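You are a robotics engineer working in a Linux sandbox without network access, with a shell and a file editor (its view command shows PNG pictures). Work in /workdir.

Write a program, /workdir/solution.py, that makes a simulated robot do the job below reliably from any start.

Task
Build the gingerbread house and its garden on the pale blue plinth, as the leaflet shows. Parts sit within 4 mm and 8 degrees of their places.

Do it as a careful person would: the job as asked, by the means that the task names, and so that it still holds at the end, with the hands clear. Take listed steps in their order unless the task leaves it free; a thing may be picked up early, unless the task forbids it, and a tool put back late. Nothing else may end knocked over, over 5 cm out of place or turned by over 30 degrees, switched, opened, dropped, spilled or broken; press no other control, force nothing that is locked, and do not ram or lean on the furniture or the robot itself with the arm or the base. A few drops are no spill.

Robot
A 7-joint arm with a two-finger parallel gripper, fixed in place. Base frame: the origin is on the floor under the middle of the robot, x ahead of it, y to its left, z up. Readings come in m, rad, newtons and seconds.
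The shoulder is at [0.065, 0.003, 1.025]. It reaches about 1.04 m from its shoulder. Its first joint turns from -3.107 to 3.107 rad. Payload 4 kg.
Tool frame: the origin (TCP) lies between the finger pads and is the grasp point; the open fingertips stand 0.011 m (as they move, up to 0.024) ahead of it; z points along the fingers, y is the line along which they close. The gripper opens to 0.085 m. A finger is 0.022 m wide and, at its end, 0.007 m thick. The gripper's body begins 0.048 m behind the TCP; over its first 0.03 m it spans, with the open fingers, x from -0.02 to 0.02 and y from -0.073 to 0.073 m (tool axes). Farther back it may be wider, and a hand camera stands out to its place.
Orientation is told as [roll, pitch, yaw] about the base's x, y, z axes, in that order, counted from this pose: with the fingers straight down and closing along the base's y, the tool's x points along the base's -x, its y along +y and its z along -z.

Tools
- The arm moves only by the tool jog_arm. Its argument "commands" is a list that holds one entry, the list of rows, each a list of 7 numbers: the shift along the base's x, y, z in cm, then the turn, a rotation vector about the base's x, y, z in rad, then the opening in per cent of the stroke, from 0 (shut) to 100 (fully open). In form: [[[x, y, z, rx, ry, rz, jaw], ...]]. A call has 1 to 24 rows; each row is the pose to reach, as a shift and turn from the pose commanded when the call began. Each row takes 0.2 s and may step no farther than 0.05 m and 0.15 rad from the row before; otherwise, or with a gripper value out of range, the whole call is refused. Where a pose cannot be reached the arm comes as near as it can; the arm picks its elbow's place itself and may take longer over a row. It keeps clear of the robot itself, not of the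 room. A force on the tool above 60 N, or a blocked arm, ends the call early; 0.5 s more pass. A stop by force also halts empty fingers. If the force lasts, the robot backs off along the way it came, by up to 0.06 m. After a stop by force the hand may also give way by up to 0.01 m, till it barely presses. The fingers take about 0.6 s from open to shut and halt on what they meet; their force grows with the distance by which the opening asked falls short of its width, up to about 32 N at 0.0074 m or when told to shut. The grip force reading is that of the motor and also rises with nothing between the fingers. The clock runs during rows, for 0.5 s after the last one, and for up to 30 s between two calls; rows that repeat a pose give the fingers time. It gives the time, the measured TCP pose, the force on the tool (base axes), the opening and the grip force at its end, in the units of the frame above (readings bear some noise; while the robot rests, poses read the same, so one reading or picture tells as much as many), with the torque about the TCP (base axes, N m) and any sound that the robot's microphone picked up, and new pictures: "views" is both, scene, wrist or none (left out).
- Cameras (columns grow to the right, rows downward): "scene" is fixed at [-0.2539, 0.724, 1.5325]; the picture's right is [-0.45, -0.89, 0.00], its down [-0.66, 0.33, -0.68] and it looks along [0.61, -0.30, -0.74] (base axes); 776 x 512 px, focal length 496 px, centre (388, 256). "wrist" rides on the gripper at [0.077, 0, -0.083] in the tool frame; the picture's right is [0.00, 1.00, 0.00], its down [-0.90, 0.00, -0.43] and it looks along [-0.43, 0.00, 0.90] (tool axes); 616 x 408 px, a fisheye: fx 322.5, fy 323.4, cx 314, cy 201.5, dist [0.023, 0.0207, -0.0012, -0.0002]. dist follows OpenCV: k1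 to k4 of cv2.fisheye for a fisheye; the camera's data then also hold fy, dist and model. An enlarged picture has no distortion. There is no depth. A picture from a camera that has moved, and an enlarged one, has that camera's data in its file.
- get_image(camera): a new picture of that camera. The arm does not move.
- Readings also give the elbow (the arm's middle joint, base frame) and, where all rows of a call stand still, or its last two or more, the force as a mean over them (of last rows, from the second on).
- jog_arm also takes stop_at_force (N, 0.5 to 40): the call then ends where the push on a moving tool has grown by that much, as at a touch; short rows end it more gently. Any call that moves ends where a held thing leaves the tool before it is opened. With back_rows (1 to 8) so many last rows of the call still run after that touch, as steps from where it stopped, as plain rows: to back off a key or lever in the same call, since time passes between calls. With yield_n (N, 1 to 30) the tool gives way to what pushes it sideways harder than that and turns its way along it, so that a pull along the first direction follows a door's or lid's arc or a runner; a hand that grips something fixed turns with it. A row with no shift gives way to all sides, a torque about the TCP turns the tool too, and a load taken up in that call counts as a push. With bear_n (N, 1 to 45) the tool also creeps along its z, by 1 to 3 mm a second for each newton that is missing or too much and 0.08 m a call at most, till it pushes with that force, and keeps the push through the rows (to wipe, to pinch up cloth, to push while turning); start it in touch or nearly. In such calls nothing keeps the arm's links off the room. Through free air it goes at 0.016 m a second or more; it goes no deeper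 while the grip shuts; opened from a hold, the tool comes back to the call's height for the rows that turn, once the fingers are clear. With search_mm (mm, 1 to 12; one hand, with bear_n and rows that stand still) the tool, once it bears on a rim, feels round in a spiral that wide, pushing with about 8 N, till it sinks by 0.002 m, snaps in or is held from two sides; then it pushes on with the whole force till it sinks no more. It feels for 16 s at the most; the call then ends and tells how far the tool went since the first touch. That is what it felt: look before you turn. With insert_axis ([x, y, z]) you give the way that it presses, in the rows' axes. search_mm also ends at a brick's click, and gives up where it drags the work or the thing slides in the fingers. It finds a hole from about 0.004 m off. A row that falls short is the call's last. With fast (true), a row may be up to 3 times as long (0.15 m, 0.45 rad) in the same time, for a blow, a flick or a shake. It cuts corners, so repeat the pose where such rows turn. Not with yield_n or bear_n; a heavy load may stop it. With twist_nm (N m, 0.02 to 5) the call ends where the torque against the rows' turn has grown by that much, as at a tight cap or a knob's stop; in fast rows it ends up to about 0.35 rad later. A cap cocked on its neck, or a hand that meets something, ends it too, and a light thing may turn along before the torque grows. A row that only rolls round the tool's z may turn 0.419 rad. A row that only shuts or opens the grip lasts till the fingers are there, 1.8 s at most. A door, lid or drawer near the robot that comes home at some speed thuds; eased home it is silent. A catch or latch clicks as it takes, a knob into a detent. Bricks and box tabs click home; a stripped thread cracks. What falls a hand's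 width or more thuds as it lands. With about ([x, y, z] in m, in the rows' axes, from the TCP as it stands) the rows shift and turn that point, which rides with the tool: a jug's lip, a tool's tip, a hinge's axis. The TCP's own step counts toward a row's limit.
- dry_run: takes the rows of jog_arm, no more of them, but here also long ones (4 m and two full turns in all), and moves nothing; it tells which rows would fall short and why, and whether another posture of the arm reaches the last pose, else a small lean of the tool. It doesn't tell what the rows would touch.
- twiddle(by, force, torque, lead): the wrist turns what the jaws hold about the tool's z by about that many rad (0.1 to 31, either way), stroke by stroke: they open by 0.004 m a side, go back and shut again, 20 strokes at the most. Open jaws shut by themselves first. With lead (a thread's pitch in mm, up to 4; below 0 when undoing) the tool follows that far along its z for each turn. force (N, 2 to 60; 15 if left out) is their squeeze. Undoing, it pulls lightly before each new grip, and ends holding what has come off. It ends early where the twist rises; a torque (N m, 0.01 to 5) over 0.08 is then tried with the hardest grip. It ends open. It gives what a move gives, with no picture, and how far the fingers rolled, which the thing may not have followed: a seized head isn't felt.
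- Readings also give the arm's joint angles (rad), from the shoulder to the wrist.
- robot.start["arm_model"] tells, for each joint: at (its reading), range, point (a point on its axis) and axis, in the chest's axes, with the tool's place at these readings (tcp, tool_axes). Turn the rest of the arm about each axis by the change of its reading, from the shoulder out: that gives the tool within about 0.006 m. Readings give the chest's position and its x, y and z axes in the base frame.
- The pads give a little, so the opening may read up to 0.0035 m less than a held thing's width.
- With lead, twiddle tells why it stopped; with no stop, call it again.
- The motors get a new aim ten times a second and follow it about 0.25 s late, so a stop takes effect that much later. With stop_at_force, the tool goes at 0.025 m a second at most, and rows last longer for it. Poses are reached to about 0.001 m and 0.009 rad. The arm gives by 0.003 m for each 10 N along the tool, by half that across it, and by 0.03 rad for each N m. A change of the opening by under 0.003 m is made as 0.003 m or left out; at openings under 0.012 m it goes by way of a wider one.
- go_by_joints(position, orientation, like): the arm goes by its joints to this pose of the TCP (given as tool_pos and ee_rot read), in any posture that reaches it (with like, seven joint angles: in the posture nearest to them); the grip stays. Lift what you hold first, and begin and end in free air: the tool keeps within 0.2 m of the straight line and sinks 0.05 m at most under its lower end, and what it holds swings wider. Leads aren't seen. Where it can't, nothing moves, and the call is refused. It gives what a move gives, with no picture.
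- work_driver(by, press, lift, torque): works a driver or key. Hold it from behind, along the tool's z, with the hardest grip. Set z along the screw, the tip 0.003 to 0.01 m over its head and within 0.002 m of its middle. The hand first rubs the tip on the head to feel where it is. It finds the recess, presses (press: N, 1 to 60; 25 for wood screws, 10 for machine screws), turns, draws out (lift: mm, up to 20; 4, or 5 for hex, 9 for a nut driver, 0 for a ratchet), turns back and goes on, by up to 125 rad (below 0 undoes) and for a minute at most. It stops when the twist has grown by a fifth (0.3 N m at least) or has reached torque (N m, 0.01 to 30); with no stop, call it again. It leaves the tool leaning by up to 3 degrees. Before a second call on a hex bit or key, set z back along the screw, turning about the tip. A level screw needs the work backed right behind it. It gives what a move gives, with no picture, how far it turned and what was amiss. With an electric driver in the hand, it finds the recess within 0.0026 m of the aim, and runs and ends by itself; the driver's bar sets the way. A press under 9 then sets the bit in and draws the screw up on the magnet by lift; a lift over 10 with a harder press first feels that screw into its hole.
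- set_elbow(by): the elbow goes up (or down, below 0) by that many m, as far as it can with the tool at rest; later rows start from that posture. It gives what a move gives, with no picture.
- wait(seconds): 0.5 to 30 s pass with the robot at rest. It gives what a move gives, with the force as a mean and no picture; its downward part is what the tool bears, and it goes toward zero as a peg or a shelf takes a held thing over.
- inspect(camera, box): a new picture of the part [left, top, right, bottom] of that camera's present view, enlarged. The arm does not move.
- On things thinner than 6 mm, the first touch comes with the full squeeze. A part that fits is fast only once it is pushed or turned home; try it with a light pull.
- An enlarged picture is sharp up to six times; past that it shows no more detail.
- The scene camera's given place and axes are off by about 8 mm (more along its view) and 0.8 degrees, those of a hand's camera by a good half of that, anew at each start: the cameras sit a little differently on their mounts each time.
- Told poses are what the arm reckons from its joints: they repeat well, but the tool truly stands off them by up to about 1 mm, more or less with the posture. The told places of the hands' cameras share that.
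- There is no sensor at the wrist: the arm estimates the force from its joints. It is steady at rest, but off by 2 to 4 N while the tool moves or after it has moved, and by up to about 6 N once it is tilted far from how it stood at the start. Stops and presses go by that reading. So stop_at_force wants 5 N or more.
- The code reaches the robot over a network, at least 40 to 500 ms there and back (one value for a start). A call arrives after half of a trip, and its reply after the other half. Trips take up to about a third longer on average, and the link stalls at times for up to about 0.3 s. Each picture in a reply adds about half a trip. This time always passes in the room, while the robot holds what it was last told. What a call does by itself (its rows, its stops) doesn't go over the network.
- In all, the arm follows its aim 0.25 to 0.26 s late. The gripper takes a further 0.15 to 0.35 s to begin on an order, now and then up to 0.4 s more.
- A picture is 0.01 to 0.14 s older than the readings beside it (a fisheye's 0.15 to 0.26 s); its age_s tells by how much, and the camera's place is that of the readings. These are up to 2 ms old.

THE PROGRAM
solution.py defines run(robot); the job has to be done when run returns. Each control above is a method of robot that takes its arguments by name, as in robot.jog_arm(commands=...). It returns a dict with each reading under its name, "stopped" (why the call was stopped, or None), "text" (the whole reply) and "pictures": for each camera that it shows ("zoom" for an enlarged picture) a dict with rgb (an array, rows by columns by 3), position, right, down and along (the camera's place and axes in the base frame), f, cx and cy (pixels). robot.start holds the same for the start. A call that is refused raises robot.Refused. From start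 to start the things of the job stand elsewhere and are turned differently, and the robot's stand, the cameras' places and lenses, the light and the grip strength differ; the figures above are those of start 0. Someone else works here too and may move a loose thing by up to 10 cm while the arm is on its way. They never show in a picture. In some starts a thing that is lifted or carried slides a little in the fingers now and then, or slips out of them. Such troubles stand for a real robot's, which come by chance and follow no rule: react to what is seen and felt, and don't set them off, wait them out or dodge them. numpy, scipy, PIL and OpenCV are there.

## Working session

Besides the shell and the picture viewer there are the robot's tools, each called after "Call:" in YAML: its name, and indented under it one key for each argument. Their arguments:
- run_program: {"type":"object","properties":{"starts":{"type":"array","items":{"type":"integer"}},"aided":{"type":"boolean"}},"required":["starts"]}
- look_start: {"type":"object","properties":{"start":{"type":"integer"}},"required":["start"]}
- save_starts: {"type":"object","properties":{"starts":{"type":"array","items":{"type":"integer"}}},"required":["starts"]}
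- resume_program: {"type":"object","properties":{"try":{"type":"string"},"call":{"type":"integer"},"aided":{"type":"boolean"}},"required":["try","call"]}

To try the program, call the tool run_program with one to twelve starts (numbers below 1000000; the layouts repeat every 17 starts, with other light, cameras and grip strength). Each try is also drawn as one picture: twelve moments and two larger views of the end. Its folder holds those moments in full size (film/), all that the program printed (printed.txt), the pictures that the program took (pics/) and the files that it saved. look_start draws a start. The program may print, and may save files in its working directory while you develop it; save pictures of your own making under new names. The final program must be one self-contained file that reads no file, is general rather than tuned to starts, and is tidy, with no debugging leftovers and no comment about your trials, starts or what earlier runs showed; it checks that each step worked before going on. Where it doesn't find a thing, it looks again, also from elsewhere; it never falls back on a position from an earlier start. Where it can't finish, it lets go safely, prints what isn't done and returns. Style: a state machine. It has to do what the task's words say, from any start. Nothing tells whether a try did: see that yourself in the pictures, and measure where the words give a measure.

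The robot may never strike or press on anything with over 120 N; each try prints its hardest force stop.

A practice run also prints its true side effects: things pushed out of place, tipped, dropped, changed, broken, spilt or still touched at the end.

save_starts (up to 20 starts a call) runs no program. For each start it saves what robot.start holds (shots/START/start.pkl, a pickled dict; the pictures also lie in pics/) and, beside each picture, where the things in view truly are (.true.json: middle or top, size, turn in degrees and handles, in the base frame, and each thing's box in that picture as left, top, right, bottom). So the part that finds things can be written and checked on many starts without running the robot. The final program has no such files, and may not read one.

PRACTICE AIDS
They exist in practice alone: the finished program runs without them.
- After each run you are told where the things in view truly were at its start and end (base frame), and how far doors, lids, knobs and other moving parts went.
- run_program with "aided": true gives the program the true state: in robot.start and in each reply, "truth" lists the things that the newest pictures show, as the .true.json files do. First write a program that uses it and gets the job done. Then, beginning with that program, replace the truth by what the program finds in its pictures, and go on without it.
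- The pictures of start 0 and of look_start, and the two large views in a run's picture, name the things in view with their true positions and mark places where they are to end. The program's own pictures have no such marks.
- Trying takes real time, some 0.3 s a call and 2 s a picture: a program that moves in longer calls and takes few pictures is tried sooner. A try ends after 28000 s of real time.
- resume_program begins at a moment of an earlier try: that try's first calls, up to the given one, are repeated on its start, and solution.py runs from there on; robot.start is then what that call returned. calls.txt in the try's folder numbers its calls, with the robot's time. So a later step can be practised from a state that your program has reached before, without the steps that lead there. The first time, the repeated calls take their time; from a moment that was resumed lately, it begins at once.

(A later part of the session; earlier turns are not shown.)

Call:
run_program:
  starts: [105,106,107,108,109,110,111,112,113,114,115,116]
  aided: false

```text
start 105: the program ran to its end; ended at 1531 s after 906 calls; force stops 0; side effects: none; picture: runs/045_start105/film.png
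truly, at the start (base frame, m): candy stick middle [0.028, 0.523, 0.76], turned -45.0 degrees; window gable middle [0.279, 0.569, 0.781], turned -45.0 degrees; side wall middle [0.191, 0.658, 0.762], turned -45.0 degrees; side wall middle [0.159, 0.626, 0.762], turned -45.0 degrees; chocolate chimney middle [0.472, 0.015, 0.745], turned 126.0 degrees; door gable middle [0.248, 0.537, 0.781], turned -45.0 degrees; dark tree half middle [0.12, 0.601, 0.76], turned -45.0 degrees; dark tree half middle [0.18, 0.541, 0.76], turned -45.0 degrees; biscuit door middle [0.241, 0.481, 0.755], turned -45.0 degrees; gingerbread figure middle [0.209, 0.449, 0.763], turned -45.0 degrees; wafer fence middle [0.089, 0.569, 0.749], turned -45.0 degrees; wafer fence middle [0.149, 0.509, 0.749], turned -45.0 degrees; light tree half middle [0.431, 0.106, 0.759], turned -45.0 degrees; roof panel middle [0.622, 0.181, 0.736], turned -136.0 degrees; gumdrop middle [0.272, 0.756, 0.734], turned 160.0 degrees; light tree half middle [0.491, 0.046, 0.759], turned -45.0 degrees
truly, at the end (base frame, m): candy stick middle [0.293, 0.293, 0.761], turned -90.0 degrees; window gable middle [0.429, 0.386, 0.782], turned -45.0 degrees; side wall middle [0.363, 0.387, 0.763], turned 45.0 degrees; side wall middle [0.429, 0.321, 0.763], turned 44.0 degrees; chocolate chimney middle [0.419, 0.376, 0.851], turned -45.0 degrees; door gable middle [0.363, 0.321, 0.782], turned -45.0 degrees; dark tree half middle [0.328, 0.436, 0.761], turned 135.0 degrees; dark tree half middle [0.478, 0.286, 0.761], turned -45.0 degrees; biscuit door middle [0.36, 0.291, 0.756], turned 45.0 degrees; gingerbread figure middle [0.294, 0.357, 0.764], turned -46.0 degrees; wafer fence middle [0.261, 0.325, 0.75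], turned -46.0 degrees; wafer fence middle [0.367, 0.219, 0.75], turned -45.0 degrees; light tree half middle [0.328, 0.435, 0.775], turned 45.0 degrees; roof panel middle [0.419, 0.329, 0.824], turned -45.0 degrees; gumdrop middle [0.395, 0.254, 0.744], turned -172.0 degrees; light tree half middle [0.478, 0.286, 0.775], turned 45.0 degrees
the house and its garden are built

start 106: the program ran to its end; ended at 1309 s after 880 calls; force stops 0; side effects: none; picture: runs/045_start106/film.png
truly, at the start (base frame, m): candy stick middle [-0.007, 0.629, 0.76], turned -45.0 degrees; window gable middle [0.244, 0.675, 0.781], turned -45.0 degrees; side wall middle [0.156, 0.764, 0.762], turned -45.0 degrees; side wall middle [0.124, 0.732, 0.762], turned -45.0 degrees; chocolate chimney middle [0.339, 0.199, 0.742], turned 54.0 degrees; door gable middle [0.212, 0.643, 0.781], turned -45.0 degrees; dark tree half middle [0.085, 0.707, 0.76], turned -45.0 degrees; dark tree half middle [0.145, 0.647, 0.76], turned -45.0 degrees; biscuit door middle [0.205, 0.587, 0.755], turned -45.0 degrees; gingerbread figure middle [0.173, 0.555, 0.763], turned -45.0 degrees; wafer fence middle [0.053, 0.675, 0.749], turned -45.0 degrees; wafer fence middle [0.113, 0.615, 0.749], turned -45.0 degrees; light tree half middle [0.396, 0.212, 0.759], turned -45.0 degrees; roof panel middle [0.57, 0.322, 0.736], turned -46.0 degrees; gumdrop middle [0.033, 0.774, 0.734], turned 28.0 degrees; light tree half middle [0.456, 0.152, 0.759], turned -45.0 degrees
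truly, at the end (base frame, m): candy stick middle [0.258, 0.399, 0.761], turned 105.0 degrees; window gable middle [0.393, 0.492, 0.782], turned -45.0 degrees; side wall middle [0.328, 0.493, 0.763], turned -135.0 degrees; side wall middle [0.394, 0.426, 0.763], turned -135.0 degrees; chocolate chimney middle [0.383, 0.482, 0.851], turned -45.0 degrees; door gable middle [0.328, 0.427, 0.782], turned -45.0 degrees; dark tree half middle [0.293, 0.541, 0.761], turned 135.0 degrees; dark tree half middle [0.443, 0.392, 0.761], turned -45.0 degrees; biscuit door middle [0.324, 0.397, 0.756], turned -135.0 degrees; gingerbread figure middle [0.258, 0.463, 0.764], turned -45.0 degrees; wafer fence middle [0.226, 0.43, 0.75], turned 135.0 degrees; wafer fence middle [0.332, 0.325, 0.75], turned 135.0 degrees; light tree half middle [0.293, 0.541, 0.775], turned 45.0 degrees; roof panel middle [0.337, 0.483, 0.824], turned -45.0 degrees; gumdrop middle [0.36, 0.359, 0.744], turned -5.0 degrees; light tree half middle [0.443, 0.392, 0.775], turned 45.0 degrees
the house and its garden are built

start 107: the program ran to its end; ended at 1621 s after 868 calls; force stops 0; side effects: none; picture: runs/045_start107/film.png
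truly, at the start (base frame, m): candy stick middle [0.39, 0.5, 0.76], turned -90.0 degrees; window gable middle [0.6, 0.355, 0.781], turned -90.0 degrees; side wall middle [0.6, 0.48, 0.762], turned -90.0 degrees; side wall middle [0.555, 0.48, 0.762], turned -90.0 degrees; chocolate chimney middle [0.526, -0.209, 0.745], turned 86.0 degrees; door gable middle [0.555, 0.355, 0.781], turned -90.0 degrees; dark tree half middle [0.51, 0.49, 0.76], turned -90.0 degrees; dark tree half middle [0.51, 0.405, 0.76], turned -90.0 degrees; biscuit door middle [0.51, 0.32, 0.755], turned -90.0 degrees; gingerbread figure middle [0.465, 0.32, 0.763], turned -90.0 degrees; wafer fence middle [0.465, 0.49, 0.749], turned -90.0 degrees; wafer fence middle [0.465, 0.405, 0.749], turned -90.0 degrees; light tree half middle [0.38, -0.08, 0.759], turned -90.0 degrees; roof panel middle [0.642, -0.103, 0.734], turned -2.0 degrees; gumdrop middle [0.424, 0.424, 0.74], turned -13.0 degrees; light tree half middle [0.38, -0.165, 0.759], turned -90.0 degrees
truly, at the end (base frame, m): candy stick middle [0.414, 0.151, 0.761], turned 120.0 degrees; window gable middle [0.576, 0.12, 0.782], turned -90.0 degrees; side wall middle [0.53, 0.074, 0.763], turned 180.0 degrees; chocolate chimney middle [0.562, 0.12, 0.851], turned -90.0 degrees; door gable middle [0.484, 0.12, 0.782], turned -90.0 degrees; dark tree half middle [0.54, 0.226, 0.761], turned -89.0 degrees; dark tree half middle [0.54, 0.014, 0.761], turned 91.0 degrees; biscuit door middle [0.46, 0.102, 0.756], turned 0.0 degrees; gingerbread figure middle [0.46, 0.195, 0.764], turned -90.0 degrees; wafer fence middle [0.414, 0.195, 0.75], turned 90.0 degrees; wafer fence middle [0.414, 0.045, 0.75], turned 90.0 degrees; light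 tree half middle [0.54, 0.226, 0.775], turned 180.0 degrees; roof panel middle [0.531, 0.154, 0.824], turned -90.0 degrees; gumdrop middle [0.458, 0.05, 0.744], turned -132.0 degrees; light tree half middle [0.541, 0.014, 0.775], turned 0.0 degrees; roof panel middle [0.53, 0.086, 0.824], turned 90.0 degrees
the house and its garden are built

start 108: the program ran to its end; ended at 1193 s after 890 calls; force stops 0; side effects: none; picture: runs/045_start108/film.png
truly, at the start (base frame, m): candy stick middle [0.099, 0.523, 0.76], turned -45.0 degrees; window gable middle [0.35, 0.569, 0.781], turned -45.0 degrees; side wall middle [0.262, 0.658, 0.762], turned -45.0 degrees; side wall middle [0.23, 0.626, 0.762], turned -45.0 degrees; chocolate chimney middle [0.648, -0.098, 0.731], turned 30.0 degrees; door gable middle [0.318, 0.537, 0.781], turned -45.0 degrees; dark tree half middle [0.191, 0.601, 0.76], turned -45.0 degrees; dark tree half middle [0.251, 0.541, 0.76], turned -45.0 degrees; biscuit door middle [0.311, 0.481, 0.755], turned -45.0 degrees; gingerbread figure middle [0.279, 0.449, 0.763], turned -45.0 degrees; wafer fence middle [0.159, 0.569, 0.749], turned -45.0 degrees; wafer fence middle [0.219, 0.509, 0.749], turned -45.0 degrees; light tree half middle [0.502, 0.106, 0.759], turned -45.0 degrees; roof panel middle [0.629, 0.219, 0.736], turned -45.0 degrees; gumdrop middle [0.011, 0.641, 0.734], turned -163.0 degrees; light tree half middle [0.562, 0.046, 0.759], turned -45.0 degrees
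truly, at the end (base frame, m): candy stick middle [0.364, 0.293, 0.761], turned -59.0 degrees; window gable middle [0.499, 0.386, 0.782], turned -45.0 degrees; side wall middle [0.434, 0.386, 0.763], turned -135.0 degrees; side wall middle [0.5, 0.321, 0.763], turned 45.0 degrees; chocolate chimney middle [0.49, 0.377, 0.851], turned 135.0 degrees; door gable middle [0.434, 0.321, 0.782], turned -45.0 degrees; dark tree half middle [0.399, 0.436, 0.761], turned 135.0 degrees; dark tree half middle [0.549, 0.286, 0.761], turned -45.0 degrees; biscuit door middle [0.43, 0.292, 0.756], turned -134.0 degrees; gingerbread figure middle [0.364, 0.357, 0.764], turned -45.0 degrees; wafer fence middle [0.332, 0.324, 0.75], turned -45.0 degrees; wafer fence middle [0.438, 0.219, 0.75], turned -45.0 degrees; light tree half middle [0.399, 0.436, 0.775], turned 45.0 degrees; roof panel middle [0.491, 0.33, 0.824], turned 135.0 degrees; gumdrop middle [0.466, 0.253, 0.744], turned 75.0 degrees; light tree half middle [0.549, 0.286, 0.775], turned 45.0 degrees
the house and its garden are built

start 109: the program ran to its end; ended at 1326 s after 930 calls; force stops 0; side effects: none; picture: runs/045_start109/film.png
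truly, at the start (base frame, m): candy stick middle [0.028, 0.665, 0.76], turned -45.0 degrees; window gable middle [0.279, 0.711, 0.781], turned -45.0 degrees; side wall middle [0.191, 0.799, 0.762], turned -45.0 degrees; side wall middle [0.159, 0.767, 0.762], turned -45.0 degrees; chocolate chimney middle [0.543, 0.099, 0.745], turned -82.0 degrees; door gable middle [0.248, 0.679, 0.781], turned -45.0 degrees; dark tree half middle [0.12, 0.742, 0.76], turned -45.0 degrees; dark tree half middle [0.18, 0.682, 0.76], turned -45.0 degrees; biscuit door middle [0.241, 0.622, 0.755], turned -45.0 degrees; gingerbread figure middle [0.209, 0.59, 0.763], turned -45.0 degrees; wafer fence middle [0.089, 0.711, 0.749], turned -45.0 degrees; wafer fence middle [0.149, 0.651, 0.749], turned -45.0 degrees; light tree half middle [0.431, 0.247, 0.759], turned -45.0 degrees; roof panel middle [0.691, 0.333, 0.736], turned 156.0 degrees; gumdrop middle [0.014, 0.786, 0.734], turned -112.0 degrees; light tree half middle [0.491, 0.187, 0.759], turned -45.0 degrees
truly, at the end (base frame, m): candy stick middle [0.293, 0.435, 0.761], turned 90.0 degrees; window gable middle [0.429, 0.527, 0.782], turned -45.0 degrees; side wall middle [0.363, 0.527, 0.763], turned -135.0 degrees; side wall middle [0.429, 0.462, 0.763], turned -135.0 degrees; chocolate chimney middle [0.419, 0.517, 0.851], turned -45.0 degrees; door gable middle [0.363, 0.462, 0.782], turned -45.0 degrees; dark tree half middle [0.328, 0.577, 0.761], turned 135.0 degrees; dark tree half middle [0.478, 0.427, 0.761], turned -45.0 degrees; biscuit door middle [0.359, 0.433, 0.756], turned -134.0 degrees; gingerbread figure middle [0.294, 0.498, 0.764], turned -44.0 degrees; wafer fence middle [0.261, 0.466,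 0.75], turned 135.0 degrees; wafer fence middle [0.367, 0.36, 0.75], turned -45.0 degrees; light tree half middle [0.328, 0.577, 0.775], turned 46.0 degrees; roof panel middle [0.42, 0.471, 0.824], turned 135.0 degrees; gumdrop middle [0.395, 0.396, 0.744], turned 17.0 degrees; light tree half middle [0.478, 0.427, 0.775], turned 45.0 degrees
the house and its garden are built

start 110: the program ran to its end; ended at 1412 s after 981 calls; force stops 0; side effects: none; picture: runs/045_start110/film.png
truly, at the start (base frame, m): candy stick middle [0.028, 0.665, 0.76], turned -45.0 degrees; window gable middle [0.279, 0.711, 0.781], turned -45.0 degrees; side wall middle [0.191, 0.799, 0.762], turned -45.0 degrees; side wall middle [0.159, 0.767, 0.762], turned -45.0 degrees; chocolate chimney middle [0.291, 0.291, 0.739], turned 132.0 degrees; door gable middle [0.248, 0.679, 0.781], turned -45.0 degrees; dark tree half middle [0.12, 0.742, 0.76], turned -45.0 degrees; dark tree half middle [0.18, 0.682, 0.76], turned -45.0 degrees; biscuit door middle [0.241, 0.622, 0.755], turned -45.0 degrees; gingerbread figure middle [0.209, 0.59, 0.763], turned -45.0 degrees; wafer fence middle [0.089, 0.711, 0.749], turned -45.0 degrees; wafer fence middle [0.149, 0.651, 0.749], turned -45.0 degrees; light tree half middle [0.431, 0.247, 0.759], turned -45.0 degrees; roof panel middle [0.68, 0.188, 0.736], turned -178.0 degrees; gumdrop middle [0.0, 0.767, 0.734], turned 60.0 degrees; light tree half middle [0.491, 0.187, 0.759], turned -45.0 degrees
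truly, at the end (base frame, m): candy stick middle [0.293, 0.434, 0.761], turned 166.0 degrees; window gable middle [0.429, 0.527, 0.782], turned -45.0 degrees; side wall middle [0.364, 0.528, 0.763], turned -135.0 degrees; side wall middle [0.429, 0.462, 0.763], turned -135.0 degrees; chocolate chimney middle [0.419, 0.518, 0.851], turned 135.0 degrees; door gable middle [0.364, 0.462, 0.782], turned -45.0 degrees; dark tree half middle [0.328, 0.577, 0.761], turned 135.0 degrees; dark tree half middle [0.478, 0.427, 0.761], turned -45.0 degrees; biscuit door middle [0.359, 0.433, 0.756], turned -135.0 degrees; gingerbread figure middle [0.294, 0.499, 0.764], turned -45.0 degrees; wafer fence middle [0.261, 0.466, 0.75], turned -45.0 degrees; wafer fence middle [0.367, 0.36, 0.75], turned -44.0 degrees; light tree half middle [0.328, 0.577, 0.775], turned 45.0 degrees; roof panel middle [0.42, 0.471, 0.824], turned -45.0 degrees; gumdrop middle [0.395, 0.395, 0.744], turned 30.0 degrees; light tree half middle [0.478, 0.427, 0.775], turned 45.0 degrees
the house and its garden are built

start 111: the program ran to its end; ended at 1684 s after 1035 calls; force stops 0; side effects: none; picture: runs/045_start111/film.png
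truly, at the start (base frame, m): candy stick middle [0.064, 0.488, 0.76], turned -45.0 degrees; window gable middle [0.315, 0.534, 0.781], turned -45.0 degrees; side wall middle [0.226, 0.622, 0.762], turned -45.0 degrees; side wall middle [0.195, 0.59, 0.762], turned -45.0 degrees; chocolate chimney middle [0.749, 0.147, 0.742], turned -97.0 degrees; door gable middle [0.283, 0.502, 0.781], turned -45.0 degrees; dark tree half middle [0.156, 0.566, 0.76], turned -45.0 degrees; dark tree half middle [0.216, 0.506, 0.76], turned -45.0 degrees; biscuit door middle [0.276, 0.445, 0.755], turned -45.0 degrees; gingerbread figure middle [0.244, 0.414, 0.763], turned -45.0 degrees; wafer fence middle [0.124, 0.534, 0.749], turned -45.0 degrees; wafer fence middle [0.184, 0.474, 0.749], turned -45.0 degrees; light tree half middle [0.467, 0.071, 0.759], turned -45.0 degrees; roof panel middle [0.658, 0.192, 0.736], turned -50.0 degrees; gumdrop middle [0.279, 0.639, 0.734], turned -15.0 degrees; light tree half middle [0.527, 0.01, 0.759], turned -45.0 degrees
truly, at the end (base frame, m): candy stick middle [0.328, 0.257, 0.761], turned 165.0 degrees; window gable middle [0.464, 0.351, 0.782], turned -45.0 degrees; side wall middle [0.399, 0.351, 0.763], turned 45.0 degrees; side wall middle [0.464, 0.285, 0.763], turned 45.0 degrees; chocolate chimney middle [0.454, 0.341, 0.851], turned -45.0 degrees; door gable middle [0.399, 0.285, 0.782], turned -45.0 degrees; dark tree half middle [0.364, 0.4, 0.761], turned 135.0 degrees; dark tree half middle [0.514, 0.25, 0.761], turned -45.0 degrees; biscuit door middle [0.395, 0.256, 0.756], turned 46.0 degrees; gingerbread figure middle [0.329, 0.322, 0.764], turned -46.0 degrees; wafer fence middle [0.296, 0.289, 0.75], turned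 135.0 degrees; wafer fence middle [0.402, 0.183, 0.75], turned -45.0 degrees; light tree half middle [0.363, 0.4, 0.775], turned 45.0 degrees; roof panel middle [0.455, 0.294, 0.824], turned 135.0 degrees; gumdrop middle [0.43, 0.218, 0.744], turned 13.0 degrees; light tree half middle [0.513, 0.25, 0.775], turned 45.0 degrees
the house and its garden are built

start 112: the program ran to its end; ended at 1595 s after 906 calls; force stops 0; side effects: none; picture: runs/045_start112/film.png
truly, at the start (base frame, m): candy stick middle [0.064, 0.559, 0.76], turned -45.0 degrees; window gable middle [0.315, 0.605, 0.781], turned -45.0 degrees; side wall middle [0.226, 0.693, 0.762], turned -45.0 degrees; side wall middle [0.195, 0.661, 0.762], turned -45.0 degrees; chocolate chimney middle [0.711, 0.112, 0.745], turned -48.0 degrees; door gable middle [0.283, 0.573, 0.781], turned -45.0 degrees; dark tree half middle [0.156, 0.636, 0.76], turned -45.0 degrees; dark tree half middle [0.216, 0.576, 0.76], turned -45.0 degrees; biscuit door middle [0.276, 0.516, 0.755], turned -45.0 degrees; gingerbread figure middle [0.244, 0.484, 0.763], turned -45.0 degrees; wafer fence middle [0.124, 0.605, 0.749], turned -45.0 degrees; wafer fence middle [0.184, 0.544, 0.749], turned -45.0 degrees; light tree half middle [0.467, 0.141, 0.759], turned -45.0 degrees; roof panel middle [0.346, 0.179, 0.735], turned 45.0 degrees; gumdrop middle [0.004, 0.553, 0.74], turned -11.0 degrees; light tree half middle [0.527, 0.081, 0.759], turned -45.0 degrees
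truly, at the end (base frame, m): candy stick middle [0.328, 0.328, 0.761], turned 76.0 degrees; window gable middle [0.464, 0.421, 0.782], turned -45.0 degrees; side wall middle [0.399, 0.422, 0.763], turned -135.0 degrees; side wall middle [0.465, 0.356, 0.763], turned 45.0 degrees; chocolate chimney middle [0.454, 0.411, 0.851], turned 135.0 degrees; door gable middle [0.399, 0.356, 0.782], turned -45.0 degrees; dark tree half middle [0.364, 0.471, 0.761], turned 135.0 degrees; dark tree half middle [0.514, 0.321, 0.761], turned -45.0 degrees; biscuit door middle [0.395, 0.327, 0.756], turned 46.0 degrees; gingerbread figure middle [0.329, 0.392, 0.764], turned -45.0 degrees; wafer fence middle [0.296, 0.36, 0.757], turned 135.0 degrees; wafer fence middle [0.403, 0.254, 0.75], turned 135.0 degrees; light tree half middle [0.364, 0.471, 0.775], turned 45.0 degrees; roof panel middle [0.408, 0.413, 0.824], turned 135.0 degrees; gumdrop middle [0.43, 0.288, 0.744], turned 18.0 degrees; light tree half middle [0.513, 0.321, 0.775], turned 46.0 degrees
the left roof panel has left the fingers
the house and its garden are built

start 113: the program ran to its end; ended at 1345 s after 882 calls; force stops 0; side effects: none; picture: runs/045_start113/film.png
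truly, at the start (base frame, m): candy stick middle [0.099, 0.523, 0.76], turned -45.0 degrees; window gable middle [0.35, 0.569, 0.781], turned -45.0 degrees; side wall middle [0.262, 0.658, 0.762], turned -45.0 degrees; side wall middle [0.23, 0.626, 0.762], turned -45.0 degrees; chocolate chimney middle [0.738, 0.051, 0.745], turned 53.0 degrees; door gable middle [0.318, 0.537, 0.781], turned -45.0 degrees; dark tree half middle [0.191, 0.601, 0.76], turned -45.0 degrees; dark tree half middle [0.251, 0.541, 0.76], turned -45.0 degrees; biscuit door middle [0.311, 0.481, 0.755], turned -45.0 degrees; gingerbread figure middle [0.279, 0.449, 0.763], turned -45.0 degrees; wafer fence middle [0.159, 0.569, 0.749], turned -45.0 degrees; wafer fence middle [0.219, 0.509, 0.749], turned -45.0 degrees; light tree half middle [0.502, 0.106, 0.759], turned -45.0 degrees; roof panel middle [0.619, 0.191, 0.736], turned -62.0 degrees; gumdrop middle [0.079, 0.676, 0.734], turned 139.0 degrees; light tree half middle [0.562, 0.046, 0.759], turned -45.0 degrees
truly, at the end (base frame, m): candy stick middle [0.363, 0.293, 0.761], turned -105.0 degrees; window gable middle [0.5, 0.386, 0.782], turned -45.0 degrees; side wall middle [0.434, 0.387, 0.763], turned -135.0 degrees; side wall middle [0.499, 0.321, 0.763], turned 45.0 degrees; chocolate chimney middle [0.489, 0.376, 0.851], turned -45.0 degrees; door gable middle [0.434, 0.321, 0.782], turned -45.0 degrees; dark tree half middle [0.399, 0.436, 0.761], turned 135.0 degrees; dark tree half middle [0.549, 0.286, 0.761], turned -45.0 degrees; biscuit door middle [0.43, 0.291, 0.756], turned -134.0 degrees; gingerbread figure middle [0.364, 0.357, 0.764], turned -45.0 degrees; wafer fence middle [0.331, 0.324, 0.75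], turned 135.0 degrees; wafer fence middle [0.437, 0.218, 0.75], turned 135.0 degrees; light tree half middle [0.399, 0.436, 0.775], turned 46.0 degrees; roof panel middle [0.443, 0.377, 0.824], turned -45.0 degrees; gumdrop middle [0.465, 0.253, 0.744], turned 108.0 degrees; light tree half middle [0.549, 0.286, 0.775], turned 45.0 degrees
the house and its garden are built

start 114: the program ran to its end; ended at 1203 s after 873 calls; force stops 0; side effects: none; picture: runs/045_start114/film.png
truly, at the start (base frame, m): candy stick middle [0.39, 0.5, 0.76], turned -90.0 degrees; window gable middle [0.6, 0.355, 0.781], turned -90.0 degrees; side wall middle [0.6, 0.48, 0.762], turned -90.0 degrees; side wall middle [0.555, 0.48, 0.762], turned -90.0 degrees; chocolate chimney middle [0.351, -0.233, 0.745], turned -90.0 degrees; door gable middle [0.555, 0.355, 0.781], turned -90.0 degrees; dark tree half middle [0.51, 0.49, 0.76], turned -90.0 degrees; dark tree half middle [0.51, 0.405, 0.76], turned -90.0 degrees; biscuit door middle [0.51, 0.32, 0.755], turned -90.0 degrees; gingerbread figure middle [0.465, 0.32, 0.763], turned -90.0 degrees; wafer fence middle [0.465, 0.49, 0.749], turned -90.0 degrees; wafer fence middle [0.465, 0.405, 0.749], turned -90.0 degrees; light tree half middle [0.38, -0.08, 0.759], turned -90.0 degrees; roof panel middle [0.605, -0.122, 0.736], turned -50.0 degrees; gumdrop middle [0.32, 0.455, 0.734], turned -80.0 degrees; light tree half middle [0.38, -0.165, 0.759], turned -90.0 degrees
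truly, at the end (base frame, m): candy stick middle [0.415, 0.15, 0.761], turned 150.0 degrees; window gable middle [0.576, 0.12, 0.782], turned -90.0 degrees; side wall middle [0.53, 0.166, 0.763], turned 0.0 degrees; side wall middle [0.53, 0.073, 0.763], turned -180.0 degrees; chocolate chimney middle [0.562, 0.12, 0.851], turned 90.0 degrees; door gable middle [0.484, 0.12, 0.782], turned -90.0 degrees; dark tree half middle [0.54, 0.226, 0.761], turned -90.0 degrees; dark tree half middle [0.54, 0.014, 0.761], turned 90.0 degrees; biscuit door middle [0.46, 0.102, 0.756], turned 1.0 degrees; gingerbread figure middle [0.46, 0.195, 0.764], turned -90.0 degrees; wafer fence middle [0.414, 0.195, 0.75], turned 90.0 degrees; wafer fence middle [0.414, 0.045, 0.75], turned 90.0 degrees; light tree half middle [0.54, 0.227, 0.775], turned -180.0 degrees; roof panel middle [0.53, 0.086, 0.824], turned -90.0 degrees; gumdrop middle [0.458, 0.05, 0.744], turned -36.0 degrees; light tree half middle [0.54, 0.014, 0.775], turned 0.0 degrees
the house and its garden are built

start 115: the program ran to its end; ended at 1181 s after 877 calls; force stops 0; side effects: none; picture: runs/045_start115/film.png
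truly, at the start (base frame, m): candy stick middle [0.064, 0.629, 0.76], turned -45.0 degrees; window gable middle [0.315, 0.675, 0.781], turned -45.0 degrees; side wall middle [0.226, 0.764, 0.762], turned -45.0 degrees; side wall middle [0.195, 0.732, 0.762], turned -45.0 degrees; chocolate chimney middle [0.473, 0.109, 0.739], turned 117.0 degrees; door gable middle [0.283, 0.643, 0.781], turned -45.0 degrees; dark tree half middle [0.156, 0.707, 0.76], turned -45.0 degrees; dark tree half middle [0.216, 0.647, 0.76], turned -45.0 degrees; biscuit door middle [0.276, 0.587, 0.755], turned -45.0 degrees; gingerbread figure middle [0.244, 0.555, 0.763], turned -45.0 degrees; wafer fence middle [0.124, 0.675, 0.749], turned -45.0 degrees; wafer fence middle [0.184, 0.615, 0.749], turned -45.0 degrees; light tree half middle [0.467, 0.212, 0.759], turned -45.0 degrees; roof panel middle [0.652, 0.342, 0.736], turned 80.0 degrees; gumdrop middle [0.097, 0.53, 0.74], turned -35.0 degrees; light tree half middle [0.527, 0.152, 0.759], turned -45.0 degrees
truly, at the end (base frame, m): candy stick middle [0.328, 0.399, 0.761], turned -135.0 degrees; window gable middle [0.464, 0.492, 0.782], turned -45.0 degrees; side wall middle [0.464, 0.427, 0.763], turned -135.0 degrees; chocolate chimney middle [0.454, 0.483, 0.851], turned 135.0 degrees; door gable middle [0.399, 0.427, 0.782], turned -45.0 degrees; dark tree half middle [0.364, 0.542, 0.761], turned 136.0 degrees; dark tree half middle [0.513, 0.392, 0.761], turned 135.0 degrees; biscuit door middle [0.395, 0.397, 0.756], turned -135.0 degrees; gingerbread figure middle [0.329, 0.463, 0.764], turned -45.0 degrees; wafer fence middle [0.296, 0.431, 0.75], turned -45.0 degrees; wafer fence middle [0.402, 0.325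, 0.75], turned 135.0 degrees; light tree half middle [0.363, 0.542, 0.775], turned -135.0 degrees; roof panel middle [0.407, 0.483, 0.824], turned -45.0 degrees; gumdrop middle [0.43, 0.359, 0.744], turned -100.0 degrees; light tree half middle [0.513, 0.392, 0.775], turned -135.0 degrees; roof panel middle [0.455, 0.436, 0.824], turned 135.0 degrees
the house and its garden are built

start 116: the program ran to its end; ended at 1431 s after 973 calls; force stops 0; side effects: none; picture: runs/045_start116/film.png
truly, at the start (base frame, m): candy stick middle [0.39, 0.5, 0.76], turned -90.0 degrees; window gable middle [0.6, 0.355, 0.781], turned -90.0 degrees; side wall middle [0.6, 0.48, 0.762], turned -90.0 degrees; side wall middle [0.555, 0.48, 0.762], turned -90.0 degrees; chocolate chimney middle [0.416, -0.1, 0.745], turned -85.0 degrees; door gable middle [0.555, 0.355, 0.781], turned -90.0 degrees; dark tree half middle [0.51, 0.49, 0.76], turned -90.0 degrees; dark tree half middle [0.51, 0.405, 0.76], turned -90.0 degrees; biscuit door middle [0.51, 0.32, 0.755], turned -90.0 degrees; gingerbread figure middle [0.465, 0.32, 0.763], turned -90.0 degrees; wafer fence middle [0.465, 0.49, 0.749], turned -90.0 degrees; wafer fence middle [0.465, 0.405, 0.749], turned -90.0 degrees; light tree half middle [0.38, -0.08, 0.759], turned -90.0 degrees; roof panel middle [0.55, -0.09, 0.736], turned -90.0 degrees; gumdrop middle [0.639, 0.545, 0.734], turned 82.0 degrees; light tree half middle [0.38, -0.165, 0.759], turned -90.0 degrees
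truly, at the end (base frame, m): candy stick middle [0.414, 0.15, 0.761], turned -165.0 degrees; window gable middle [0.576, 0.12, 0.782], turned -90.0 degrees; side wall middle [0.53, 0.167, 0.763], turned 0.0 degrees; side wall middle [0.53, 0.073, 0.763], turned 180.0 degrees; chocolate chimney middle [0.562, 0.12, 0.851], turned -90.0 degrees; door gable middle [0.484, 0.12, 0.782], turned -90.0 degrees; dark tree half middle [0.54, 0.226, 0.761], turned 89.0 degrees; dark tree half middle [0.54, 0.014, 0.761], turned -90.0 degrees; biscuit door middle [0.46, 0.102, 0.756], turned -180.0 degrees; gingerbread figure middle [0.46, 0.195, 0.764], turned -90.0 degrees; wafer fence middle [0.414, 0.195, 0.75], turned 90.0 degrees; wafer fence middle [0.414, 0.045, 0.75], turned -90.0 degrees; light tree half middle [0.54, 0.226, 0.775], turned 0.0 degrees; roof panel middle [0.529, 0.086, 0.824], turned -90.0 degrees; gumdrop middle [0.458, 0.05, 0.744], turned 126.0 degrees; light tree half middle [0.54, 0.014, 0.775], turned 0.0 degrees
the house and its garden are built
```

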